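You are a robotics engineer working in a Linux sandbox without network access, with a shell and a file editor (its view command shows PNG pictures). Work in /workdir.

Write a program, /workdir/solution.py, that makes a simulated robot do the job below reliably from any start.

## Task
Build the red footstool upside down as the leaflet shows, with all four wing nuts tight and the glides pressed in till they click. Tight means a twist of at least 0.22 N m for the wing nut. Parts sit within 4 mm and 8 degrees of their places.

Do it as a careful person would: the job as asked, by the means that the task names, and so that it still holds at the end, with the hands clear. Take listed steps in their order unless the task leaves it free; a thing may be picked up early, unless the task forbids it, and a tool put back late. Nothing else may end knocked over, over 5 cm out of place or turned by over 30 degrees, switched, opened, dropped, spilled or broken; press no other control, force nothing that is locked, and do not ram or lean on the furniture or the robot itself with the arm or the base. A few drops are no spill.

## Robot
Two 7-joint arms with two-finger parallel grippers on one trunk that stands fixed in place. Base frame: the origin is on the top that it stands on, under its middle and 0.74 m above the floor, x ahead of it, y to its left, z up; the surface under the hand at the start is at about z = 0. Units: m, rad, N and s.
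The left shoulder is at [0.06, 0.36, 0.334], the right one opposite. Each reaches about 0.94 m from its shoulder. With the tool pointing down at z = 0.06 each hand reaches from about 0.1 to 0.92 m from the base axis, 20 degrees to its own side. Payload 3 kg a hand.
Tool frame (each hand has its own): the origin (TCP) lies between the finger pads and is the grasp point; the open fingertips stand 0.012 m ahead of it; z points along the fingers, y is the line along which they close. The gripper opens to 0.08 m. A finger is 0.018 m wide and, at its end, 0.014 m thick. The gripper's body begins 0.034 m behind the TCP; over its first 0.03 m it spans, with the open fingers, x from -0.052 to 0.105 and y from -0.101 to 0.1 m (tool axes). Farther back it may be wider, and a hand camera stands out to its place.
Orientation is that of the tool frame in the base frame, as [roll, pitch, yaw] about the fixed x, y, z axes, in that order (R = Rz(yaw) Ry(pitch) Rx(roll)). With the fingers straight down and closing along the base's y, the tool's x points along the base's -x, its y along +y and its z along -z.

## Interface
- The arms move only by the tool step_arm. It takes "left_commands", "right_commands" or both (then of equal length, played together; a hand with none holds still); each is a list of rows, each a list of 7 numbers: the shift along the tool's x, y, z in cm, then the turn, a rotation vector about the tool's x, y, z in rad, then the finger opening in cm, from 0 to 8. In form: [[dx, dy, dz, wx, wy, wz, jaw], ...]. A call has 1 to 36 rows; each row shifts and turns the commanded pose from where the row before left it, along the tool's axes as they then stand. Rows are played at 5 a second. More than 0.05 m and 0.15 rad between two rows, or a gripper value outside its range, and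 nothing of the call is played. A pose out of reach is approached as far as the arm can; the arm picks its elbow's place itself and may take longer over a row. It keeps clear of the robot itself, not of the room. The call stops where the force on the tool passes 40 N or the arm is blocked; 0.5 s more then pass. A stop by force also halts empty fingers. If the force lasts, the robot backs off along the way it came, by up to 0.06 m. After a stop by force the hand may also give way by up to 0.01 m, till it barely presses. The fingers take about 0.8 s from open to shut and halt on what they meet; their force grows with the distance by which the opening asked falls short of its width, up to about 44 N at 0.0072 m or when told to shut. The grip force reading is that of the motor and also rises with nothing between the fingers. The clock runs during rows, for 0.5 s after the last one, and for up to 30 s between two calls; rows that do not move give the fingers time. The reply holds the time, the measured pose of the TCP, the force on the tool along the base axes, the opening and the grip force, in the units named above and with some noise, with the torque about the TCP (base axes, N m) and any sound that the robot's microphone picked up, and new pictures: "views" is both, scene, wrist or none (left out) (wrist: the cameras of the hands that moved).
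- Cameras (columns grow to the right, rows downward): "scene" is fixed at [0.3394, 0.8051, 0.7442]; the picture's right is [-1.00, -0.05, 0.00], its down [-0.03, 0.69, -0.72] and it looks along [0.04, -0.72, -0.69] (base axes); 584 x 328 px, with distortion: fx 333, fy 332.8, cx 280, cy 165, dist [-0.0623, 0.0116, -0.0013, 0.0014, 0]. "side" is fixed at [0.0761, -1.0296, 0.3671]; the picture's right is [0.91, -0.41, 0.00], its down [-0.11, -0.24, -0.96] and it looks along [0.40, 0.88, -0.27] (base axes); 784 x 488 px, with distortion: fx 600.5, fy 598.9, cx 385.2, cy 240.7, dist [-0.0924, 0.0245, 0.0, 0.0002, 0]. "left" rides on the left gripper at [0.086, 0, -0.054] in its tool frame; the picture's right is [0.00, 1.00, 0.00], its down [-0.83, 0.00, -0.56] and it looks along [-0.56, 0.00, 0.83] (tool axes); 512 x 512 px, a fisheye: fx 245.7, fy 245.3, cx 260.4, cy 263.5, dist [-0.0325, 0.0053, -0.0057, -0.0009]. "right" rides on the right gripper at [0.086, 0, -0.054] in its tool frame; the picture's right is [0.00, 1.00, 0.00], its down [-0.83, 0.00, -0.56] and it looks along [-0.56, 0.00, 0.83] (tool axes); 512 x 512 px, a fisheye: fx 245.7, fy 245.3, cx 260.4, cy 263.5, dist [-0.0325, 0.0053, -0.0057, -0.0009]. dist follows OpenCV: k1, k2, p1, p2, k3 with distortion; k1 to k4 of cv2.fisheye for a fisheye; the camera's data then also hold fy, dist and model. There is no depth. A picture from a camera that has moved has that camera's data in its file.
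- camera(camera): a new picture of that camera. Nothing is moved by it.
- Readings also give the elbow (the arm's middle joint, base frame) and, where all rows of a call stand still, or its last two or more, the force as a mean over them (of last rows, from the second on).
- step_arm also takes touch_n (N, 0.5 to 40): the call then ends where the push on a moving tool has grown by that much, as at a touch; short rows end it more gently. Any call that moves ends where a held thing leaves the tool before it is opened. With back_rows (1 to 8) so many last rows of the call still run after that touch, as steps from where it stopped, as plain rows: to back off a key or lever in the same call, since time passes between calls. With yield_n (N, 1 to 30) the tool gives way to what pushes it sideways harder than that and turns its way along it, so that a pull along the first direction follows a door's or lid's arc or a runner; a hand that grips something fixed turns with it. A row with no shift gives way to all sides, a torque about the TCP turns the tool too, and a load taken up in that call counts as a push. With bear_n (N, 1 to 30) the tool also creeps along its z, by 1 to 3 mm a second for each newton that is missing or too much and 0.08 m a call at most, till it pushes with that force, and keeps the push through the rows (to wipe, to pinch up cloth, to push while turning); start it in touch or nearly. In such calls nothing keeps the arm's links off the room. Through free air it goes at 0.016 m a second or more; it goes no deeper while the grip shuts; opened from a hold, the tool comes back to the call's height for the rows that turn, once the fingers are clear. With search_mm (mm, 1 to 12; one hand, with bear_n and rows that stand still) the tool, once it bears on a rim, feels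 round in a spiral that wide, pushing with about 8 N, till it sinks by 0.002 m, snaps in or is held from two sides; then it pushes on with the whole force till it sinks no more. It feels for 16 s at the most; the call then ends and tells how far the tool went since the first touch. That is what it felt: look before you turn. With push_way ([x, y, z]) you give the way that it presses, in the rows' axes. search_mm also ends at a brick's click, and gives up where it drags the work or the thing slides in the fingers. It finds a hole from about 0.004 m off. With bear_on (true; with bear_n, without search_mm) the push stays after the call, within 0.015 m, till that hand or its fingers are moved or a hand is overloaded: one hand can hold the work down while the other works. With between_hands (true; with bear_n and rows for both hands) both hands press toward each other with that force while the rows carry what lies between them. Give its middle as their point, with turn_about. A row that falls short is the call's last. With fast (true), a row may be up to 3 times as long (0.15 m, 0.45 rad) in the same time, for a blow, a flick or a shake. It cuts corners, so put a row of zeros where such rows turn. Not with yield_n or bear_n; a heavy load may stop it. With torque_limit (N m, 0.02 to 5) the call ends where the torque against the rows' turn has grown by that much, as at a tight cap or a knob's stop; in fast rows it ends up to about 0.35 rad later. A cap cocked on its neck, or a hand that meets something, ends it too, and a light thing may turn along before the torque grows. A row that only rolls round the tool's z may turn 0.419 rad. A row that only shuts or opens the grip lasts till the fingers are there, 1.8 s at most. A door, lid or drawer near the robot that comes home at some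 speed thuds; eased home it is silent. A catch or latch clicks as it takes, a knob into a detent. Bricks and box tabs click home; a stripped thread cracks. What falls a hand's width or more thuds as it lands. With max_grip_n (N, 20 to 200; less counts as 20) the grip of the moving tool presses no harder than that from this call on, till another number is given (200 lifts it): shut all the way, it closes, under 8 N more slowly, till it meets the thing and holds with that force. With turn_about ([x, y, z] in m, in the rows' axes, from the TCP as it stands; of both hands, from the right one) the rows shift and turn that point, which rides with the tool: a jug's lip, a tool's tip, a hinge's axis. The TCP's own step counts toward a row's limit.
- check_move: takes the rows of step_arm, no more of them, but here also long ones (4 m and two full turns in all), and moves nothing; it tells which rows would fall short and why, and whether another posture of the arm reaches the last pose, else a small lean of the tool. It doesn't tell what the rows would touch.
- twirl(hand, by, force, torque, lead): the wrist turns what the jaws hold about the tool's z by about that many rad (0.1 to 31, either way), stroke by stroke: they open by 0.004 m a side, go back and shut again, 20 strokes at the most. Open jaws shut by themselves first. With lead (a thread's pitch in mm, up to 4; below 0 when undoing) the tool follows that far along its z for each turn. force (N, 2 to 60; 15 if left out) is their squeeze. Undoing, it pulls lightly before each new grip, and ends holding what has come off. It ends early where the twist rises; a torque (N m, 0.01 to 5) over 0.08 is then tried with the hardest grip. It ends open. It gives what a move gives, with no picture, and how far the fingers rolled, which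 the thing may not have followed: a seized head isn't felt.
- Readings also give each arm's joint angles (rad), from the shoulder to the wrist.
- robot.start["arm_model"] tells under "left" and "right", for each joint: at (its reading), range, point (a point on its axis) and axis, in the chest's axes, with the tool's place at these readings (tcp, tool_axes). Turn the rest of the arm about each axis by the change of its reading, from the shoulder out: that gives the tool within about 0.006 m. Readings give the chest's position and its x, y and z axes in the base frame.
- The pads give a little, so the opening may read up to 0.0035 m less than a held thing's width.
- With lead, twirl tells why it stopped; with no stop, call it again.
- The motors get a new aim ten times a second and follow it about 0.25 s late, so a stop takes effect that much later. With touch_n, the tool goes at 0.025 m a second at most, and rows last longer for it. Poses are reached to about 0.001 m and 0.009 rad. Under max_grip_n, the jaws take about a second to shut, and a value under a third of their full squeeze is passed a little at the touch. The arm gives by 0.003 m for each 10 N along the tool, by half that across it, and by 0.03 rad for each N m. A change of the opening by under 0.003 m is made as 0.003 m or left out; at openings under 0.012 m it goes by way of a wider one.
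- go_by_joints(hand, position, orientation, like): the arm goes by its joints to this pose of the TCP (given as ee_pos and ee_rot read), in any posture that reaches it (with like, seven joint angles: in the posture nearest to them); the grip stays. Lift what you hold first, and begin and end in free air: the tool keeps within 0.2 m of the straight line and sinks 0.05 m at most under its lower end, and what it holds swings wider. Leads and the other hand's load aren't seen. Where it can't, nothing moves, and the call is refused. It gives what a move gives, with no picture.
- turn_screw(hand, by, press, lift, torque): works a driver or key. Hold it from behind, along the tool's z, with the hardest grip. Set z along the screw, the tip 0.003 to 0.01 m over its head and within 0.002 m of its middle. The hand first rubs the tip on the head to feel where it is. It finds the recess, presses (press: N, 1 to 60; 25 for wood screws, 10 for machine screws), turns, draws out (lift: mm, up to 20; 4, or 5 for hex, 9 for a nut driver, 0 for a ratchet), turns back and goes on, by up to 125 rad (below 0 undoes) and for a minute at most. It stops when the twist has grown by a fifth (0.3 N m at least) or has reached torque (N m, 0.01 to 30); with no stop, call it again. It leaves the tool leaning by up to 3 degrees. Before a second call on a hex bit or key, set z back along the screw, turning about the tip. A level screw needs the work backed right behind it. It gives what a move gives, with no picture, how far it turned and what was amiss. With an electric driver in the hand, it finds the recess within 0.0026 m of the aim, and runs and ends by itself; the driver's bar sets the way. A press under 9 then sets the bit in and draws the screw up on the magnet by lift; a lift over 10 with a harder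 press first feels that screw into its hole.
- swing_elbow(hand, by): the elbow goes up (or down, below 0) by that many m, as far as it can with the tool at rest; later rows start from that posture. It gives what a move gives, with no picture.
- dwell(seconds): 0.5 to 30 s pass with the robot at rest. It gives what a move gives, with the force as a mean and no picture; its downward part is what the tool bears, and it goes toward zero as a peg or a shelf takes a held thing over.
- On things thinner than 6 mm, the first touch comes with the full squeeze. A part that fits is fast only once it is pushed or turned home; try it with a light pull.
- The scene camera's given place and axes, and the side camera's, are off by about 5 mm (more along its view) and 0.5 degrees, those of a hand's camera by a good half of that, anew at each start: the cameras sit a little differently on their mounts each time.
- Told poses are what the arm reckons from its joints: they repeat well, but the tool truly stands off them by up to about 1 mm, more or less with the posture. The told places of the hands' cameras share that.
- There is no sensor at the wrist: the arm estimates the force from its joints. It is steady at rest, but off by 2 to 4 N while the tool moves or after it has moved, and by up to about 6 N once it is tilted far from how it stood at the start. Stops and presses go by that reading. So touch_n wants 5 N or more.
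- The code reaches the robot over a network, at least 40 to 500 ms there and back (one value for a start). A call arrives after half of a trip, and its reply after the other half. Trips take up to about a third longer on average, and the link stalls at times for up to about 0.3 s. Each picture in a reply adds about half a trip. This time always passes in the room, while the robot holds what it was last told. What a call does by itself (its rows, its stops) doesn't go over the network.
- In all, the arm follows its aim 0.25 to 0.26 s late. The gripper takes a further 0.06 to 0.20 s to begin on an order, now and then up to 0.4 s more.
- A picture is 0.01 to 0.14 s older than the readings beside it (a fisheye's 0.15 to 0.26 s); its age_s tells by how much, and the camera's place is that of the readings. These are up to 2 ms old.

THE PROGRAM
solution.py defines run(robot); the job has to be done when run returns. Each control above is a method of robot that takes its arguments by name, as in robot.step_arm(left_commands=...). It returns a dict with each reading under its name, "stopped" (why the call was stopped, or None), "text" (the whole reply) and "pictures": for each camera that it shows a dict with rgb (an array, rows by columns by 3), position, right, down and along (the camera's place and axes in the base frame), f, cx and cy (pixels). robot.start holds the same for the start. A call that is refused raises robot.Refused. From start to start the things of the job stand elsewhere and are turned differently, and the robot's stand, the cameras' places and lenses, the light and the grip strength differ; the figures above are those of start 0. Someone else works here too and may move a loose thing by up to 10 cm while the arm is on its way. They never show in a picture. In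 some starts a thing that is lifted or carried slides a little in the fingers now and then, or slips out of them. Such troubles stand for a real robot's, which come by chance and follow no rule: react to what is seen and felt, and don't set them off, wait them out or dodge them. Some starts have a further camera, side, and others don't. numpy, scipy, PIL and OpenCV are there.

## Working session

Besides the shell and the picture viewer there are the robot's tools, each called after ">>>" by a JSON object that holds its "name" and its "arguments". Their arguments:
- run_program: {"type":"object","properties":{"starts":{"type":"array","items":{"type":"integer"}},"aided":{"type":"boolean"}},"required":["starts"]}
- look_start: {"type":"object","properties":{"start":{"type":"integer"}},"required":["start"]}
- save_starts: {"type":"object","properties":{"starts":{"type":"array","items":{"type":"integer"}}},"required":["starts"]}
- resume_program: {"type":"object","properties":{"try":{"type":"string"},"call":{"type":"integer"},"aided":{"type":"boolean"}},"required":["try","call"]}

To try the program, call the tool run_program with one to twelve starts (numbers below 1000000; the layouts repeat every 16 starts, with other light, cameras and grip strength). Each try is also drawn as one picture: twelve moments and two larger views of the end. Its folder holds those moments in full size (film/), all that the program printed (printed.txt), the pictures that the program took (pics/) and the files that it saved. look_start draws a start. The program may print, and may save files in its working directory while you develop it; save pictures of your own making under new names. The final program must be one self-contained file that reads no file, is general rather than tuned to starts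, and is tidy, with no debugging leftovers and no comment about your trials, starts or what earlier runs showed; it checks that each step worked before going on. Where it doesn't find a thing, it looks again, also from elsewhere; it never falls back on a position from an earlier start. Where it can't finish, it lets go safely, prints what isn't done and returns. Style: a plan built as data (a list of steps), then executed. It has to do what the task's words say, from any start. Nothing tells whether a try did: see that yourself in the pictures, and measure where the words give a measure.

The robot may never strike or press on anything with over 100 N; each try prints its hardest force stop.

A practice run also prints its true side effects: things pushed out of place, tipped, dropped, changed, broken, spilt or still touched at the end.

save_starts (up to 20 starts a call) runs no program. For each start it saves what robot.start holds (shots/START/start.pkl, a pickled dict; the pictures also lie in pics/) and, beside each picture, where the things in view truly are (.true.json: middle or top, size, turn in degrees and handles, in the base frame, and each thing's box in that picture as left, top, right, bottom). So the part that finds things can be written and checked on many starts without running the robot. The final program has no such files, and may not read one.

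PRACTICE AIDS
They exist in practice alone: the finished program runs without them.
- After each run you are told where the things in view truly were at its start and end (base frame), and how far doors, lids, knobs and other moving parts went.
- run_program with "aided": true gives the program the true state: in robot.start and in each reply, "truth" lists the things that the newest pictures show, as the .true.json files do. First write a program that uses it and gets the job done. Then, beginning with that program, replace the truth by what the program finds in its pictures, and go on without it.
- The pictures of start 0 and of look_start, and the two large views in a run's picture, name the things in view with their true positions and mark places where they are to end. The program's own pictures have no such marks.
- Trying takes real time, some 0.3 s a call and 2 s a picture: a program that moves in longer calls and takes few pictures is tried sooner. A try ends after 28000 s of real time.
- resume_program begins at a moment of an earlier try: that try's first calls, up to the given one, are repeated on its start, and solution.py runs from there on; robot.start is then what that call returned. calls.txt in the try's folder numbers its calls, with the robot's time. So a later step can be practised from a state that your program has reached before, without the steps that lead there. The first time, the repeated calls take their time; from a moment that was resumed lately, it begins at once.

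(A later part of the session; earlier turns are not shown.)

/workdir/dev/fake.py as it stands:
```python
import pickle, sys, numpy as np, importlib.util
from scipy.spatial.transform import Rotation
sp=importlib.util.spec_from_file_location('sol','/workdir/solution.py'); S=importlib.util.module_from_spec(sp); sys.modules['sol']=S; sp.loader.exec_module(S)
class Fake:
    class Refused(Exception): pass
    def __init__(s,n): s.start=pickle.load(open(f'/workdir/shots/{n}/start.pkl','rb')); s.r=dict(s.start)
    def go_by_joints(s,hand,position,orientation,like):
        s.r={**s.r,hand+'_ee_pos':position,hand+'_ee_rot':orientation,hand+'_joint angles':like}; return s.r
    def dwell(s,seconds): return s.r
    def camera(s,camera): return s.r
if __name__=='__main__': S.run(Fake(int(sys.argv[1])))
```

>>> {"name": "run_program", "arguments": {"starts": [0,2,3,4,5,6,7,8,9,10,11,12]}}

```text
start 0: the program ran to its end; ended at 60 s after 34 calls; force stops 0; side effects: none; picture: runs/007_start0/film.png
truly, at the start (base frame, m): padded footstool top middle [0.372, -0.058, 0.069], turned -89.0 degrees; turned leg middle [0.142, 0.068, 0.089], turned 34.0 degrees; turned leg middle [0.08, 0.122, 0.02], turned 0.0 degrees; turned leg middle [0.564, 0.24, 0.089], turned -116.0 degrees; turned leg middle [0.538, -0.052, 0.089], turned -76.0 degrees; long rail middle [0.438, -0.369, 0.024], turned -69.0 degrees; long rail middle [0.441, -0.546, 0.024], turned 8.0 degrees; notched rail middle [0.343, -0.323, 0.024], turned -82.0 degrees; notched rail middle [0.581, -0.371, 0.024], turned -84.0 degrees; long cleat middle [0.247, -0.346, 0.006], turned 115.0 degrees; short cleat middle [0.176, -0.11, 0.006], turned 66.0 degrees; wing nut middle [0.245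, 0.331, 0.01], turned -48.0 degrees; wing nut middle [0.539, 0.335, 0.01], turned 169.0 degrees; wing nut middle [0.203, 0.194, 0.01], turned -172.0 degrees; wing nut middle [0.15, 0.141, 0.01], turned -86.0 degrees; floor glide middle [0.209, 0.258, 0.011], turned -118.0 degrees
truly, at the end (base frame, m): padded footstool top middle [0.372, -0.058, 0.069], turned -89.0 degrees; turned leg middle [0.142, 0.068, 0.089], turned 34.0 degrees; turned leg middle [0.08, 0.122, 0.02], turned 0.0 degrees; turned leg middle [0.564, 0.24, 0.089], turned -116.0 degrees; turned leg middle [0.538, -0.052, 0.089], turned -76.0 degrees; long rail middle [0.438, -0.369, 0.024], turned -69.0 degrees; long rail middle [0.441, -0.546, 0.024], turned 8.0 degrees; notched rail middle [0.343, -0.323, 0.024], turned -82.0 degrees; notched rail middle [0.581, -0.371, 0.024], turned -84.0 degrees; long cleat middle [0.247, -0.346, 0.006], turned 115.0 degrees; short cleat middle [0.176, -0.11, 0.006], turned 66.0 degrees; wing nut middle [0.245, 0.331, 0.01], turned -48.0 degrees; wing nut middle [0.539, 0.335, 0.01], turned 169.0 degrees; wing nut middle [0.203, 0.194, 0.01], turned -172.0 degrees; wing nut middle [0.15, 0.141, 0.01], turned -86.0 degrees; floor glide middle [0.209, 0.258, 0.011], turned -118.0 degrees

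start 2: the program ran to its end; ended at 51 s after 34 calls; force stops 0; side effects: none; picture: runs/007_start2/film.png
truly, at the start (base frame, m): padded footstool top middle [0.252, -0.081, 0.069], turned -176.0 degrees; turned leg middle [0.4, 0.429, 0.089], turned -172.0 degrees; turned leg middle [0.058, 0.099, 0.089], turned -122.0 degrees; turned leg middle [0.543, 0.327, 0.089], turned 93.0 degrees; turned leg middle [0.491, -0.087, 0.089], turned -178.0 degrees; long rail middle [0.452, -0.451, 0.024], turned -171.0 degrees; long rail middle [0.556, -0.367, 0.024], turned 177.0 degrees; notched rail middle [0.409, -0.282, 0.024], turned -108.0 degrees; notched rail middle [0.45, -0.554, 0.024], turned -47.0 degrees; long cleat middle [0.307, -0.42, 0.006], turned -86.0 degrees; short cleat middle [0.192, -0.406, 0.006], turned 103.0 degrees; wing nut middle [0.256, 0.356, 0.01], turned -52.0 degrees; wing nut middle [0.152, 0.217, 0.01], turned 108.0 degrees; wing nut middle [0.189, 0.143, 0.01], turned -111.0 degrees; wing nut middle [0.428, 0.082, 0.01], turned -75.0 degrees; floor glide middle [0.025, 0.222, 0.011], turned -65.0 degrees
truly, at the end (base frame, m): padded footstool top middle [0.252, -0.081, 0.069], turned -176.0 degrees; turned leg middle [0.4, 0.429, 0.089], turned -172.0 degrees; turned leg middle [0.058, 0.099, 0.089], turned -122.0 degrees; turned leg middle [0.543, 0.327, 0.089], turned 93.0 degrees; turned leg middle [0.491, -0.087, 0.089], turned -178.0 degrees; long rail middle [0.452, -0.451, 0.024], turned -171.0 degrees; long rail middle [0.556, -0.367, 0.024], turned 177.0 degrees; notched rail middle [0.409, -0.282, 0.024], turned -108.0 degrees; notched rail middle [0.45, -0.554, 0.024], turned -47.0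 degrees; long cleat middle [0.307, -0.42, 0.006], turned -86.0 degrees; short cleat middle [0.192, -0.406, 0.006], turned 103.0 degrees; wing nut middle [0.256, 0.356, 0.01], turned -52.0 degrees; wing nut middle [0.152, 0.217, 0.01], turned 108.0 degrees; wing nut middle [0.189, 0.143, 0.01], turned -111.0 degrees; wing nut middle [0.428, 0.082, 0.01], turned -75.0 degrees; floor glide middle [0.025, 0.222, 0.011], turned -65.0 degrees

start 3: the program ran to its end; ended at 46 s after 34 calls; force stops 0; side effects: none; picture: runs/007_start3/film.png
truly, at the start (base frame, m): padded footstool top middle [0.341, -0.062, 0.069], turned -90.0 degrees; turned leg middle [0.196, 0.444, 0.089], turned 127.0 degrees; turned leg middle [0.175, -0.012, 0.089], turned 87.0 degrees; turned leg middle [0.497, 0.015, 0.02], turned 91.0 degrees; turned leg middle [0.543, 0.233, 0.089], turned 6.0 degrees; long rail middle [0.338, -0.493, 0.024], turned 13.0 degrees; long rail middle [0.49, -0.376, 0.024], turned -111.0 degrees; notched rail middle [0.365, -0.59, 0.024], turned -163.0 degrees; notched rail middle [0.598, -0.337, 0.024], turned 69.0 degrees; long cleat middle [0.255, -0.431, 0.006], turned 1.0 degrees; short cleat middle [0.05, -0.215, 0.006], turned -14.0 degrees; wing nut middle [0.074, 0.229, 0.01], turned -5.0 degrees; wing nut middle [0.343, 0.375, 0.01], turned -156.0 degrees; wing nut middle [0.188, 0.107, 0.01], turned 121.0 degrees; wing nut middle [0.213, 0.228, 0.01], turned 130.0 degrees; floor glide middle [0.46, 0.325, 0.011], turned 18.0 degrees
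truly, at the end (base frame, m): padded footstool top middle [0.341, -0.062, 0.069], turned -90.0 degrees; turned leg middle [0.196, 0.444, 0.089], turned 127.0 degrees; turned leg middle [0.175, -0.012, 0.089], turned 87.0 degrees; turned leg middle [0.497, 0.015, 0.02], turned 91.0 degrees; turned leg middle [0.543, 0.233, 0.089], turned 6.0 degrees; long rail middle [0.338, -0.493, 0.024], turned 13.0 degrees; long rail middle [0.49, -0.376, 0.024], turned -111.0 degrees; notched rail middle [0.365, -0.59, 0.024], turned -163.0 degrees; notched rail middle [0.598, -0.337, 0.024], turned 69.0 degrees; long cleat middle [0.255, -0.431, 0.006], turned 1.0 degrees; short cleat middle [0.05, -0.215, 0.006], turned -14.0 degrees; wing nut middle [0.074, 0.229, 0.01], turned -5.0 degrees; wing nut middle [0.343, 0.375, 0.01], turned -156.0 degrees; wing nut middle [0.188, 0.107, 0.01], turned 121.0 degrees; wing nut middle [0.213, 0.228, 0.01], turned 130.0 degrees; floor glide middle [0.46, 0.325, 0.011], turned 18.0 degrees

start 4: the program ran to its end; ended at 48 s after 33 calls; force stops 0; side effects: none; picture: runs/007_start4/film.png
truly, at the start (base frame, m): padded footstool top middle [0.362, -0.204, 0.069], turned -92.0 degrees; turned leg middle [0.333, 0.258, 0.089], turned 92.0 degrees; turned leg middle [0.175, 0.204, 0.089], turned 180.0 degrees; turned leg middle [0.564, 0.017, 0.089], turned 76.0 degrees; turned leg middle [0.531, -0.09, 0.089], turned 156.0 degrees; long rail middle [0.455, -0.487, 0.024], turned -86.0 degrees; long rail middle [0.522, -0.473, 0.024], turned -96.0 degrees; notched rail middle [0.182, -0.24, 0.024], turned 108.0 degrees; notched rail middle [0.405, -0.596, 0.024], turned -100.0 degrees; long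 cleat middle [0.314, -0.512, 0.006], turned -90.0 degrees; short cleat middle [0.186, -0.509, 0.006], turned 44.0 degrees; wing nut middle [0.453, -0.03, 0.01], turned 3.0 degrees; wing nut middle [0.671, 0.047, 0.01], turned 122.0 degrees; wing nut middle [0.553, 0.166, 0.01], turned -14.0 degrees; wing nut middle [0.134, -0.032, 0.01], turned -83.0 degrees; floor glide middle [0.115, 0.03, 0.011], turned 49.0 degrees
truly, at the end (base frame, m): padded footstool top middle [0.362, -0.204, 0.069], turned -92.0 degrees; turned leg middle [0.333, 0.258, 0.089], turned 92.0 degrees; turned leg middle [0.175, 0.204, 0.089], turned 180.0 degrees; turned leg middle [0.564, 0.017, 0.089], turned 76.0 degrees; turned leg middle [0.531, -0.09, 0.089], turned 156.0 degrees; long rail middle [0.455, -0.487, 0.024], turned -86.0 degrees; long rail middle [0.522, -0.473, 0.024], turned -96.0 degrees; notched rail middle [0.182, -0.24, 0.024], turned 108.0 degrees; notched rail middle [0.405, -0.596, 0.024], turned -100.0 degrees; long cleat middle [0.314, -0.512, 0.006], turned -90.0 degrees; short cleat middle [0.186, -0.509, 0.006], turned 44.0 degrees; wing nut middle [0.453, -0.03, 0.01], turned 3.0 degrees; wing nut middle [0.671, 0.047, 0.01], turned 122.0 degrees; wing nut middle [0.553, 0.166, 0.01], turned -14.0 degrees; wing nut middle [0.134, -0.032, 0.01], turned -83.0 degrees; floor glide middle [0.115, 0.03, 0.011], turned 49.0 degrees

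start 5: the program ran to its end; ended at 46 s after 34 calls; force stops 0; side effects: none; picture: runs/007_start5/film.png
truly, at the start (base frame, m): padded footstool top middle [0.358, -0.02, 0.069], turned -90.0 degrees; turned leg middle [0.245, 0.23, 0.027], turned 147.0 degrees; turned leg middle [0.558, 0.239, 0.089], turned -169.0 degrees; turned leg middle [0.55, 0.356, 0.089], turned 90.0 degrees; turned leg middle [0.425, 0.416, 0.089], turned 99.0 degrees; long rail middle [0.471, -0.303, 0.024], turned 136.0 degrees; long rail middle [0.532, -0.113, 0.024], turned -97.0 degrees; notched rail middle [0.319, -0.313, 0.024], turned -58.0 degrees; notched rail middle [0.667, -0.319, 0.024], turned -135.0 degrees; long cleat middle [0.374, -0.475, 0.006], turned 16.0 degrees; short cleat middle [0.151, -0.218, 0.006], turned -58.0 degrees; wing nut middle [0.205, -0.092, 0.01], turned 83.0 degrees; wing nut middle [0.144, 0.104, 0.01], turned -56.0 degrees; wing nut middle [0.202, 0.129, 0.01], turned 66.0 degrees; wing nut middle [0.291, 0.448, 0.01], turned 157.0 degrees; floor glide middle [0.214, 0.349, 0.011], turned 103.0 degrees
truly, at the end (base frame, m): padded footstool top middle [0.358, -0.02, 0.069], turned -90.0 degrees; turned leg middle [0.245, 0.23, 0.027], turned 147.0 degrees; turned leg middle [0.558, 0.239, 0.089], turned -169.0 degrees; turned leg middle [0.55, 0.356, 0.089], turned 90.0 degrees; turned leg middle [0.425, 0.416, 0.089], turned 99.0 degrees; long rail middle [0.471, -0.303, 0.024], turned 136.0 degrees; long rail middle [0.532, -0.113, 0.024], turned -97.0 degrees; notched rail middle [0.319, -0.313, 0.024], turned -58.0 degrees; notched rail middle [0.667, -0.319, 0.024], turned -135.0 degrees; long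 cleat middle [0.374, -0.475, 0.006], turned 16.0 degrees; short cleat middle [0.151, -0.218, 0.006], turned -58.0 degrees; wing nut middle [0.205, -0.092, 0.01], turned 83.0 degrees; wing nut middle [0.144, 0.104, 0.01], turned -56.0 degrees; wing nut middle [0.202, 0.129, 0.01], turned 66.0 degrees; wing nut middle [0.291, 0.448, 0.01], turned 157.0 degrees; floor glide middle [0.214, 0.349, 0.011], turned 103.0 degrees

start 6: the program ran to its end; ended at 49 s after 33 calls; force stops 0; side effects: none; picture: runs/007_start6/film.png
truly, at the start (base frame, m): padded footstool top middle [0.377, 0.046, 0.069], turned -159.0 degrees; turned leg middle [0.571, 0.281, 0.089], turned 108.0 degrees; turned leg middle [0.356, 0.52, 0.02], turned -175.0 degrees; turned leg middle [0.657, 0.368, 0.089], turned 19.0 degrees; turned leg middle [0.449, 0.502, 0.089], turned -158.0 degrees; long rail middle [0.43, -0.281, 0.024], turned -85.0 degrees; long rail middle [0.515, -0.245, 0.024], turned 105.0 degrees; notched rail middle [0.304, -0.235, 0.024], turned 165.0 degrees; notched rail middle [0.355, -0.367, 0.024], turned -77.0 degrees; long cleat middle [0.14, -0.199, 0.006], turned -104.0 degrees; short cleat middle [0.221, -0.393, 0.006], turned -99.0 degrees; wing nut middle [0.214, 0.428, 0.01], turned -163.0 degrees; wing nut middle [0.138, 0.019, 0.01], turned 25.0 degrees; wing nut middle [0.542, 0.368, 0.01], turned -45.0 degrees; wing nut middle [0.158, 0.295, 0.01], turned 91.0 degrees; floor glide middle [0.211, 0.371, 0.011], turned 114.0 degrees
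truly, at the end (base frame, m): padded footstool top middle [0.377, 0.046, 0.069], turned -159.0 degrees; turned leg middle [0.571, 0.281, 0.089], turned 108.0 degrees; turned leg middle [0.356, 0.52, 0.02], turned -175.0 degrees; turned leg middle [0.657, 0.368, 0.089], turned 19.0 degrees; turned leg middle [0.449, 0.502, 0.089], turned -158.0 degrees; long rail middle [0.43, -0.281, 0.024], turned -85.0 degrees; long rail middle [0.515, -0.245, 0.024], turned 105.0 degrees; notched rail middle [0.304, -0.235, 0.024], turned 165.0 degrees; notched rail middle [0.355, -0.367, 0.024], turned -77.0 degrees; long cleat middle [0.14, -0.199, 0.006], turned -104.0 degrees; short cleat middle [0.221, -0.393, 0.006], turned -99.0 degrees; wing nut middle [0.214, 0.428, 0.01], turned -163.0 degrees; wing nut middle [0.138, 0.019, 0.01], turned 25.0 degrees; wing nut middle [0.542, 0.368, 0.01], turned -45.0 degrees; wing nut middle [0.158, 0.295, 0.01], turned 91.0 degrees; floor glide middle [0.211, 0.371, 0.011], turned 114.0 degrees

start 7: the program ran to its end; ended at 56 s after 34 calls; force stops 0; side effects: none; picture: runs/007_start7/film.png
truly, at the start (base frame, m): padded footstool top middle [0.358, 0.08, 0.069], turned -90.0 degrees; turned leg middle [0.196, 0.119, 0.089], turned -177.0 degrees; turned leg middle [0.389, 0.321, 0.096], turned 90.0 degrees; turned leg middle [0.554, 0.464, 0.089], turned -160.0 degrees; turned leg middle [0.525, 0.195, 0.089], turned 32.0 degrees; long rail middle [0.517, 0.004, 0.024], turned -86.0 degrees; long rail middle [0.497, -0.212, 0.024], turned 76.0 degrees; notched rail middle [0.146, -0.076, 0.024], turned -84.0 degrees; notched rail middle [0.495, -0.364, 0.024], turned -16.0 degrees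; long cleat middle [0.368, -0.221, 0.006], turned -108.0 degrees; short cleat middle [0.225, -0.256, 0.006], turned 73.0 degrees; wing nut middle [0.345, 0.565, 0.01], turned 104.0 degrees; wing nut middle [0.379, 0.512, 0.01], turned -132.0 degrees; wing nut middle [0.148, 0.539, 0.01], turned 174.0 degrees; wing nut middle [0.25, 0.369, 0.01], turned 120.0 degrees; floor glide middle [0.461, 0.255, 0.011], turned 58.0 degrees
truly, at the end (base frame, m): padded footstool top middle [0.358, 0.08, 0.069], turned -90.0 degrees; turned leg middle [0.196, 0.119, 0.089], turned -177.0 degrees; turned leg middle [0.389, 0.321, 0.096], turned 90.0 degrees; turned leg middle [0.554, 0.464, 0.089], turned -160.0 degrees; turned leg middle [0.525, 0.195, 0.089], turned 32.0 degrees; long rail middle [0.517, 0.004, 0.024], turned -86.0 degrees; long rail middle [0.497, -0.212, 0.024], turned 76.0 degrees; notched rail middle [0.146, -0.076, 0.024], turned -84.0 degrees; notched rail middle [0.495, -0.364, 0.024], turned -16.0 degrees; long cleat middle [0.368, -0.221, 0.006], turned -108.0 degrees; short cleat middle [0.225, -0.256, 0.006], turned 73.0 degrees; wing nut middle [0.345, 0.565, 0.01], turned 104.0 degrees; wing nut middle [0.379, 0.512, 0.01], turned -132.0 degrees; wing nut middle [0.148, 0.539, 0.01], turned 174.0 degrees; wing nut middle [0.25, 0.369, 0.01], turned 120.0 degrees; floor glide middle [0.461, 0.255, 0.011], turned 58.0 degrees

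start 8: the program ran to its end; ended at 50 s after 33 calls; force stops 0; side effects: none; picture: runs/007_start8/film.png
truly, at the start (base frame, m): padded footstool top middle [0.339, 0.038, 0.069], turned -92.0 degrees; turned leg middle [0.389, 0.318, 0.096], turned 91.0 degrees; turned leg middle [0.396, 0.501, 0.089], turned 103.0 degrees; turned leg middle [0.547, 0.437, 0.089], turned 151.0 degrees; turned leg middle [0.545, 0.363, 0.089], turned 102.0 degrees; long rail middle [0.409, -0.26, 0.024], turned -79.0 degrees; long rail middle [0.549, 0.002, 0.024], turned -93.0 degrees; notched rail middle [0.481, -0.273, 0.024], turned 87.0 degrees; notched rail middle [0.419, -0.483, 0.024], turned -134.0 degrees; long cleat middle [0.293, -0.27, 0.006], turned 98.0 degrees; short cleat middle [0.142, -0.161, 0.006], turned -8.0 degrees; wing nut middle [0.225, 0.404, 0.01], turned -92.0 degrees; wing nut middle [0.22, 0.229, 0.01], turned -37.0 degrees; wing nut middle [0.326, 0.53, 0.01], turned -144.0 degrees; wing nut middle [0.191, 0.349, 0.01], turned 54.0 degrees; floor glide middle [0.105, 0.235, 0.011], turned -102.0 degrees
truly, at the end (base frame, m): padded footstool top middle [0.339, 0.038, 0.069], turned -92.0 degrees; turned leg middle [0.389, 0.318, 0.096], turned 91.0 degrees; turned leg middle [0.396, 0.501, 0.089], turned 103.0 degrees; turned leg middle [0.547, 0.437, 0.089], turned 151.0 degrees; turned leg middle [0.545, 0.363, 0.089], turned 102.0 degrees; long rail middle [0.409, -0.26, 0.024], turned -79.0 degrees; long rail middle [0.549, 0.002, 0.024], turned -93.0 degrees; notched rail middle [0.481, -0.273, 0.024], turned 87.0 degrees; notched rail middle [0.419, -0.483, 0.024], turned -134.0 degrees; long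 cleat middle [0.293, -0.27, 0.006], turned 98.0 degrees; short cleat middle [0.142, -0.161, 0.006], turned -8.0 degrees; wing nut middle [0.225, 0.404, 0.01], turned -92.0 degrees; wing nut middle [0.22, 0.229, 0.01], turned -37.0 degrees; wing nut middle [0.326, 0.53, 0.01], turned -144.0 degrees; wing nut middle [0.191, 0.349, 0.01], turned 54.0 degrees; floor glide middle [0.105, 0.235, 0.011], turned -102.0 degrees

start 9: the program ran to its end; ended at 51 s after 34 calls; force stops 0; side effects: none; picture: runs/007_start9/film.png
truly, at the start (base frame, m): padded footstool top middle [0.381, -0.161, 0.069], turned -87.0 degrees; turned leg middle [0.389, 0.149, 0.096], turned 90.0 degrees; turned leg middle [0.198, -0.119, 0.089], turned 173.0 degrees; turned leg middle [0.555, -0.153, 0.089], turned 100.0 degrees; turned leg middle [0.159, 0.119, 0.089], turned -147.0 degrees; long rail middle [0.247, -0.54, 0.024], turned -11.0 degrees; long rail middle [0.482, -0.433, 0.024], turned -106.0 degrees; notched rail middle [0.372, -0.437, 0.024], turned -102.0 degrees; notched rail middle [0.452, -0.645, 0.024], turned 141.0 degrees; long cleat middle [0.214, -0.441, 0.006], turned -1.0 degrees; short cleat middle [0.12, -0.181, 0.006], turned 79.0 degrees; wing nut middle [0.148, -0.057, 0.01], turned -31.0 degrees; wing nut middle [0.224, -0.017, 0.01], turned -159.0 degrees; wing nut middle [0.45, 0.257, 0.01], turned -57.0 degrees; wing nut middle [0.186, 0.21, 0.01], turned -39.0 degrees; floor glide middle [0.106, 0.21, 0.011], turned -166.0 degrees
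truly, at the end (base frame, m): padded footstool top middle [0.381, -0.161, 0.069], turned -87.0 degrees; turned leg middle [0.389, 0.149, 0.096], turned 90.0 degrees; turned leg middle [0.198, -0.119, 0.089], turned 173.0 degrees; turned leg middle [0.555, -0.153, 0.089], turned 100.0 degrees; turned leg middle [0.159, 0.119, 0.089], turned -147.0 degrees; long rail middle [0.247, -0.54, 0.024], turned -11.0 degrees; long rail middle [0.482, -0.433, 0.024], turned -106.0 degrees; notched rail middle [0.372, -0.437, 0.024], turned -102.0 degrees; notched rail middle [0.452, -0.645, 0.024], turned 141.0 degrees; long cleat middle [0.214, -0.441, 0.006], turned -1.0 degrees; short cleat middle [0.12, -0.181, 0.006], turned 79.0 degrees; wing nut middle [0.148, -0.057, 0.01], turned -31.0 degrees; wing nut middle [0.224, -0.017, 0.01], turned -159.0 degrees; wing nut middle [0.45, 0.257, 0.01], turned -57.0 degrees; wing nut middle [0.186, 0.21, 0.01], turned -39.0 degrees; floor glide middle [0.106, 0.21, 0.011], turned -166.0 degrees

start 10: the program ran to its end; ended at 51 s after 34 calls; force stops 0; side effects: none; picture: runs/007_start10/film.png
truly, at the start (base frame, m): padded footstool top middle [0.347, -0.175, 0.069], turned -94.0 degrees; turned leg middle [0.537, -0.066, 0.089], turned 84.0 degrees; turned leg middle [0.516, -0.183, 0.089], turned -24.0 degrees; turned leg middle [0.672, 0.13, 0.089], turned 162.0 degrees; turned leg middle [0.16, -0.024, 0.089], turned -2.0 degrees; long rail middle [0.428, -0.5, 0.024], turned -93.0 degrees; long rail middle [0.528, -0.513, 0.024], turned -102.0 degrees; notched rail middle [0.365, -0.434, 0.024], turned -91.0 degrees; notched rail middle [0.245, -0.41, 0.024], turned -101.0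 degrees; long cleat middle [0.29, -0.601, 0.006], turned 106.0 degrees; short cleat middle [0.19, -0.291, 0.006], turned 95.0 degrees; wing nut middle [0.443, 0.286, 0.01], turned 83.0 degrees; wing nut middle [0.228, 0.036, 0.01], turned -175.0 degrees; wing nut middle [0.162, 0.049, 0.01], turned 67.0 degrees; floor glide middle [0.055, 0.067, 0.011], turned -90.0 degrees; floor glide middle [0.418, 0.336, 0.011], turned -73.0 degrees
truly, at the end (base frame, m): padded footstool top middle [0.347, -0.175, 0.069], turned -94.0 degrees; turned leg middle [0.537, -0.066, 0.089], turned 84.0 degrees; turned leg middle [0.516, -0.183, 0.089], turned -24.0 degrees; turned leg middle [0.672, 0.13, 0.089], turned 162.0 degrees; turned leg middle [0.16, -0.024, 0.089], turned -2.0 degrees; long rail middle [0.428, -0.5, 0.024], turned -93.0 degrees; long rail middle [0.528, -0.513, 0.024], turned -102.0 degrees; notched rail middle [0.365, -0.434, 0.024], turned -91.0 degrees; notched rail middle [0.245, -0.41, 0.024], turned -101.0 degrees; long cleat middle [0.29, -0.601, 0.006], turned 106.0 degrees; short cleat middle [0.19, -0.291, 0.006], turned 95.0 degrees; wing nut middle [0.104, -0.222, 0.01], turned -83.0 degrees; wing nut middle [0.443, 0.286, 0.01], turned 83.0 degrees; wing nut middle [0.228, 0.036, 0.01], turned -175.0 degrees; wing nut middle [0.162, 0.049, 0.01], turned 67.0 degrees; floor glide middle [0.055, 0.067, 0.011], turned -90.0 degrees

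start 11: the program ran to its end; ended at 56 s after 34 calls; force stops 0; side effects: none; picture: runs/007_start11/film.png
truly, at the start (base frame, m): padded footstool top middle [0.364, 0.016, 0.069], turned -90.0 degrees; turned leg middle [0.088, 0.201, 0.089], turned -160.0 degrees; turned leg middle [0.522, 0.178, 0.089], turned -85.0 degrees; turned leg middle [0.209, 0.08, 0.089], turned -92.0 degrees; turned leg middle [0.409, 0.447, 0.089], turned 115.0 degrees; long rail middle [0.397, -0.263, 0.024], turned -110.0 degrees; long rail middle [0.565, -0.281, 0.024], turned 164.0 degrees; notched rail middle [0.097, -0.155, 0.024], turned 102.0 degrees; notched rail middle [0.406, -0.418, 0.024], turned 4.0 degrees; long cleat middle [0.311, -0.298, 0.006], turned -88.0 degrees; short cleat middle [0.191, -0.163, 0.006], turned -109.0 degrees; wing nut middle [0.443, 0.195, 0.01], turned -9.0 degrees; wing nut middle [0.226, -0.013, 0.01], turned -76.0 degrees; wing nut middle [0.179, 0.296, 0.01], turned 34.0 degrees; wing nut middle [0.227, 0.38, 0.01], turned 167.0 degrees; floor glide middle [0.289, 0.463, 0.011], turned 146.0 degrees
truly, at the end (base frame, m): padded footstool top middle [0.364, 0.016, 0.069], turned -90.0 degrees; turned leg middle [0.088, 0.201, 0.089], turned -160.0 degrees; turned leg middle [0.522, 0.178, 0.089], turned -85.0 degrees; turned leg middle [0.209, 0.08, 0.089], turned -92.0 degrees; turned leg middle [0.409, 0.447, 0.089], turned 115.0 degrees; long rail middle [0.397, -0.263, 0.024], turned -110.0 degrees; long rail middle [0.565, -0.281, 0.024], turned 164.0 degrees; notched rail middle [0.097, -0.155, 0.024], turned 102.0 degrees; notched rail middle [0.406, -0.418, 0.024], turned 4.0 degrees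; long cleat middle [0.311, -0.298, 0.006], turned -88.0 degrees; short cleat middle [0.191, -0.163, 0.006], turned -109.0 degrees; wing nut middle [0.443, 0.195, 0.01], turned -9.0 degrees; wing nut middle [0.226, -0.013, 0.01], turned -76.0 degrees; wing nut middle [0.179, 0.296, 0.01], turned 34.0 degrees; wing nut middle [0.227, 0.38, 0.01], turned 167.0 degrees; floor glide middle [0.289, 0.463, 0.011], turned 146.0 degrees

start 12: the program ran to its end; ended at 56 s after 34 calls; force stops 0; side effects: none; picture: runs/007_start12/film.png
truly, at the start (base frame, m): padded footstool top middle [0.309, 0.074, 0.069], turned -85.0 degrees; turned leg middle [0.489, 0.183, 0.089], turned -38.0 degrees; turned leg middle [0.139, 0.116, 0.089], turned -174.0 degrees; turned leg middle [0.438, 0.163, 0.02], turned -4.0 degrees; turned leg middle [0.571, 0.365, 0.089], turned 8.0 degrees; long rail middle [0.359, -0.298, 0.024], turned -91.0 degrees; long rail middle [0.456, -0.307, 0.024], turned 56.0 degrees; notched rail middle [0.405, -0.124, 0.024], turned 169.0 degrees; notched rail middle [0.308, -0.238, 0.024], turned -90.0 degrees; long cleat middle [0.255, -0.223, 0.006], turned -90.0 degrees; short cleat middle [0.01, -0.22, 0.006], turned -42.0 degrees; wing nut middle [0.477, 0.483, 0.01], turned 60.0 degrees; wing nut middle [0.341, 0.527, 0.01], turned -155.0 degrees; wing nut middle [0.397, 0.494, 0.01], turned -107.0 degrees; wing nut middle [0.18, 0.387, 0.01], turned -114.0 degrees; floor glide middle [0.251, 0.584, 0.011], turned -63.0 degrees
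truly, at the end (base frame, m): padded footstool top middle [0.309, 0.074, 0.069], turned -85.0 degrees; turned leg middle [0.489, 0.183, 0.089], turned -38.0 degrees; turned leg middle [0.139, 0.116, 0.089], turned -174.0 degrees; turned leg middle [0.438, 0.163, 0.02], turned -4.0 degrees; turned leg middle [0.571, 0.365, 0.089], turned 8.0 degrees; long rail middle [0.359, -0.298, 0.024], turned -91.0 degrees; long rail middle [0.456, -0.307, 0.024], turned 56.0 degrees; notched rail middle [0.405, -0.124, 0.024], turned 169.0 degrees; notched rail middle [0.308, -0.238, 0.024], turned -90.0 degrees; long cleat middle [0.255, -0.223, 0.006], turned -90.0 degrees; short cleat middle [0.01, -0.22, 0.006], turned -42.0 degrees; wing nut middle [0.477, 0.483, 0.01], turned 60.0 degrees; wing nut middle [0.341, 0.527, 0.01], turned -155.0 degrees; wing nut middle [0.397, 0.494, 0.01], turned -107.0 degrees; wing nut middle [0.18, 0.387, 0.01], turned -114.0 degrees; floor glide middle [0.251, 0.584, 0.011], turned -63.0 degrees
```

>>> {"name": "run_program", "arguments": {"starts": [13,14,15,17]}}

```text
start 13: the program ran to its end; ended at 49 s after 34 calls; force stops 0; side effects: none; picture: runs/008_start13/film.png
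truly, at the start (base frame, m): padded footstool top middle [0.358, -0.149, 0.069], turned -92.0 degrees; turned leg middle [0.151, -0.189, 0.089], turned -51.0 degrees; turned leg middle [0.32, 0.327, 0.089], turned 145.0 degrees; turned leg middle [0.562, 0.156, 0.089], turned -174.0 degrees; turned leg middle [0.534, 0.242, 0.089], turned 168.0 degrees; long rail middle [0.445, -0.451, 0.024], turned -80.0 degrees; long rail middle [0.515, -0.502, 0.024], turned 92.0 degrees; notched rail middle [0.384, -0.404, 0.024], turned -96.0 degrees; notched rail middle [0.339, -0.687, 0.024], turned -143.0 degrees; long cleat middle [0.291, -0.602, 0.006], turned 0.0 degrees; short cleat middle [0.184, -0.456, 0.006], turned -36.0 degrees; wing nut middle [0.522, -0.064, 0.01], turned -167.0 degrees; wing nut middle [0.024, 0.143, 0.01], turned -29.0 degrees; wing nut middle [0.278, 0.265, 0.01], turned -152.0 degrees; wing nut middle [0.395, 0.233, 0.01], turned 56.0 degrees; floor glide middle [0.115, -0.092, 0.011], turned 138.0 degrees
truly, at the end (base frame, m): padded footstool top middle [0.358, -0.149, 0.069], turned -92.0 degrees; turned leg middle [0.151, -0.189, 0.089], turned -51.0 degrees; turned leg middle [0.32, 0.327, 0.089], turned 145.0 degrees; turned leg middle [0.562, 0.156, 0.089], turned -174.0 degrees; turned leg middle [0.534, 0.242, 0.089], turned 168.0 degrees; long rail middle [0.445, -0.451, 0.024], turned -80.0 degrees; long rail middle [0.515, -0.502, 0.024], turned 92.0 degrees; notched rail middle [0.384, -0.404, 0.024], turned -96.0 degrees; notched rail middle [0.339, -0.687, 0.024], turned -143.0 degrees; long cleat middle [0.291, -0.602, 0.006], turned 0.0 degrees; short cleat middle [0.184, -0.456, 0.006], turned -36.0 degrees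; wing nut middle [0.522, -0.064, 0.01], turned -167.0 degrees; wing nut middle [0.024, 0.143, 0.01], turned -29.0 degrees; wing nut middle [0.278, 0.265, 0.01], turned -152.0 degrees; wing nut middle [0.395, 0.233, 0.01], turned 56.0 degrees; floor glide middle [0.115, -0.092, 0.011], turned 138.0 degrees

start 14: the program ran to its end; ended at 49 s after 34 calls; force stops 0; side effects: none; picture: runs/008_start14/film.png
truly, at the start (base frame, m): padded footstool top middle [0.372, 0.005, 0.069], turned -89.0 degrees; turned leg middle [0.609, 0.327, 0.089], turned -161.0 degrees; turned leg middle [0.469, 0.434, 0.089], turned -169.0 degrees; turned leg middle [0.191, 0.445, 0.089], turned -25.0 degrees; turned leg middle [0.534, 0.182, 0.089], turned 85.0 degrees; long rail middle [0.448, -0.252, 0.024], turned -86.0 degrees; long rail middle [0.594, -0.323, 0.024], turned 127.0 degrees; notched rail middle [0.381, -0.293, 0.024], turned 107.0 degrees; notched rail middle [0.464, -0.419, 0.024], turned -63.0 degrees; long cleat middle [0.293, -0.279, 0.006], turned -101.0 degrees; short cleat middle [0.147, -0.157, 0.006], turned 84.0 degrees; wing nut middle [0.186, 0.263, 0.01], turned 135.0 degrees; wing nut middle [0.217, 0.011, 0.01], turned 76.0 degrees; wing nut middle [0.087, 0.128, 0.01], turned -35.0 degrees; wing nut middle [0.271, 0.453, 0.01], turned 169.0 degrees; floor glide middle [0.292, 0.52, 0.011], turned 50.0 degrees
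truly, at the end (base frame, m): padded footstool top middle [0.372, 0.005, 0.069], turned -89.0 degrees; turned leg middle [0.609, 0.327, 0.089], turned -161.0 degrees; turned leg middle [0.469, 0.434, 0.089], turned -169.0 degrees; turned leg middle [0.191, 0.445, 0.089], turned -25.0 degrees; turned leg middle [0.534, 0.182, 0.089], turned 85.0 degrees; long rail middle [0.448, -0.252, 0.024], turned -86.0 degrees; long rail middle [0.594, -0.323, 0.024], turned 127.0 degrees; notched rail middle [0.381, -0.293, 0.024], turned 107.0 degrees; notched rail middle [0.464, -0.419, 0.024], turned -63.0 degrees; long cleat middle [0.293, -0.279, 0.006], turned -101.0 degrees; short cleat middle [0.147, -0.157, 0.006], turned 84.0 degrees; wing nut middle [0.186, 0.263, 0.01], turned 135.0 degrees; wing nut middle [0.217, 0.011, 0.01], turned 76.0 degrees; wing nut middle [0.087, 0.128, 0.01], turned -35.0 degrees; wing nut middle [0.271, 0.453, 0.01], turned 169.0 degrees; floor glide middle [0.292, 0.52, 0.011], turned 50.0 degrees

start 15: the program ran to its end; ended at 46 s after 34 calls; force stops 0; side effects: none; picture: runs/008_start15/film.png
truly, at the start (base frame, m): padded footstool top middle [0.292, -0.117, 0.069], turned -88.0 degrees; turned leg middle [0.342, 0.315, 0.089], turned -56.0 degrees; turned leg middle [-0.007, 0.146, 0.089], turned 68.0 degrees; turned leg middle [0.563, 0.159, 0.089], turned 121.0 degrees; turned leg middle [0.511, -0.013, 0.089], turned 21.0 degrees; long rail middle [0.415, -0.425, 0.024], turned -87.0 degrees; long rail middle [0.474, -0.389, 0.024], turned 94.0 degrees; notched rail middle [0.342, -0.489, 0.024], turned 70.0 degrees; notched rail middle [0.383, -0.642, 0.024], turned 23.0 degrees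; long cleat middle [0.279, -0.45, 0.006], turned -87.0 degrees; short cleat middle [0.187, -0.427, 0.006], turned 88.0 degrees; wing nut middle [0.075, -0.059, 0.01], turned 90.0 degrees; wing nut middle [0.137, -0.246, 0.01], turned 15.0 degrees; wing nut middle [0.16, 0.088, 0.01], turned 161.0 degrees; wing nut middle [0.215, 0.32, 0.01], turned -132.0 degrees; floor glide middle [0.036, -0.075, 0.011], turned -87.0 degrees
truly, at the end (base frame, m): padded footstool top middle [0.292, -0.117, 0.069], turned -88.0 degrees; turned leg middle [0.342, 0.315, 0.089], turned -56.0 degrees; turned leg middle [-0.007, 0.146, 0.089], turned 68.0 degrees; turned leg middle [0.563, 0.159, 0.089], turned 121.0 degrees; turned leg middle [0.511, -0.013, 0.089], turned 21.0 degrees; long rail middle [0.415, -0.425, 0.024], turned -87.0 degrees; long rail middle [0.474, -0.389, 0.024], turned 94.0 degrees; notched rail middle [0.342, -0.489, 0.024], turned 70.0 degrees; notched rail middle [0.383, -0.642, 0.024], turned 23.0 degrees; long cleat middle [0.279, -0.45, 0.006], turned -87.0 degrees; short cleat middle [0.187, -0.427, 0.006], turned 88.0 degrees; wing nut middle [0.075, -0.059, 0.01], turned 90.0 degrees; wing nut middle [0.137, -0.246, 0.01], turned 15.0 degrees; wing nut middle [0.16, 0.088, 0.01], turned 161.0 degrees; wing nut middle [0.215, 0.32, 0.01], turned -132.0 degrees; floor glide middle [0.036, -0.075, 0.011], turned -87.0 degrees

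start 17: the program ran to its end; ended at 48 s after 34 calls; force stops 0; side effects: none; picture: runs/008_start17/film.png
truly, at the start (base frame, m): padded footstool top middle [0.336, -0.069, 0.069], turned -86.0 degrees; turned leg middle [0.165, 0.142, 0.089], turned -153.0 degrees; turned leg middle [0.505, -0.143, 0.089], turned -34.0 degrees; turned leg middle [0.194, 0.373, 0.089], turned 68.0 degrees; turned leg middle [0.381, 0.087, 0.081], turned 0.0 degrees; long rail middle [0.439, -0.333, 0.024], turned -89.0 degrees; long rail middle [0.651, -0.301, 0.024], turned 176.0 degrees; notched rail middle [0.646, -0.392, 0.024], turned -145.0 degrees; notched rail middle [0.496, -0.489, 0.024], turned 107.0 degrees; long cleat middle [0.323, -0.37, 0.006], turned -71.0 degrees; short cleat middle [0.195, -0.311, 0.006], turned 52.0 degrees; wing nut middle [0.528, 0.045, 0.01], turned -96.0 degrees; wing nut middle [0.526, 0.322, 0.01], turned 165.0 degrees; wing nut middle [0.084, 0.148, 0.01], turned 104.0 degrees; wing nut middle [0.22, 0.201, 0.01], turned -165.0 degrees; floor glide middle [0.153, -0.002, 0.011], turned 40.0 degrees
truly, at the end (base frame, m): padded footstool top middle [0.336, -0.069, 0.069], turned -86.0 degrees; turned leg middle [0.165, 0.142, 0.089], turned -153.0 degrees; turned leg middle [0.505, -0.143, 0.089], turned -34.0 degrees; turned leg middle [0.194, 0.373, 0.089], turned 68.0 degrees; turned leg middle [0.381, 0.087, 0.081], turned 0.0 degrees; long rail middle [0.439, -0.333, 0.024], turned -89.0 degrees; long rail middle [0.651, -0.301, 0.024], turned 176.0 degrees; notched rail middle [0.646, -0.392, 0.024], turned -145.0 degrees; notched rail middle [0.496, -0.489, 0.024], turned 107.0 degrees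; long cleat middle [0.323, -0.37, 0.006], turned -71.0 degrees; short cleat middle [0.195, -0.311, 0.006], turned 52.0 degrees; wing nut middle [0.528, 0.045, 0.01], turned -96.0 degrees; wing nut middle [0.526, 0.322, 0.01], turned 165.0 degrees; wing nut middle [0.084, 0.148, 0.01], turned 104.0 degrees; wing nut middle [0.22, 0.201, 0.01], turned -165.0 degrees; floor glide middle [0.153, -0.002, 0.011], turned 40.0 degrees
```

```bash
cd /workdir; mkdir -p data; for d in runs/00[678]_start*; do n=${d##*start}; cp $d/survey.pkl data/survey$n.pkl; done; ls data; df -h . | tail -1
```

```text
survey0.pkl
survey1.pkl
survey10.pkl
survey11.pkl
survey12.pkl
survey13.pkl
survey14.pkl
survey15.pkl
survey17.pkl
survey2.pkl
survey3.pkl
survey4.pkl
survey5.pkl
survey6.pkl
survey7.pkl
survey8.pkl
survey9.pkl
/dev/vda        252G  1.9G   80G   3% /
```

```bash
cd /workdir && ls . src dev data && wc -l src/* dev/*.py
```

```text
.:
__pycache__
build.sh
data
dev
pics
runs
shots
solution.py
src
start0

data:
survey0.pkl
survey1.pkl
survey10.pkl
survey11.pkl
survey12.pkl
survey13.pkl
survey14.pkl
survey15.pkl
survey17.pkl
survey2.pkl
survey3.pkl
survey4.pkl
survey5.pkl
survey6.pkl
survey7.pkl
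survey8.pkl
survey9.pkl

dev:
fake.py
geo.py
lib.py
lib0.py
mont.py
t_survey.py

src:
00_head.py
10_kin.py
20_shapes.py
30_room.py
   82 src/00_head.py
   93 src/10_kin.py
  164 src/20_shapes.py
  117 src/30_room.py
   11 dev/fake.py
   41 dev/geo.py
  456 dev/lib.py
   54 dev/lib0.py
   14 dev/mont.py
   42 dev/t_survey.py
 1074 total
```

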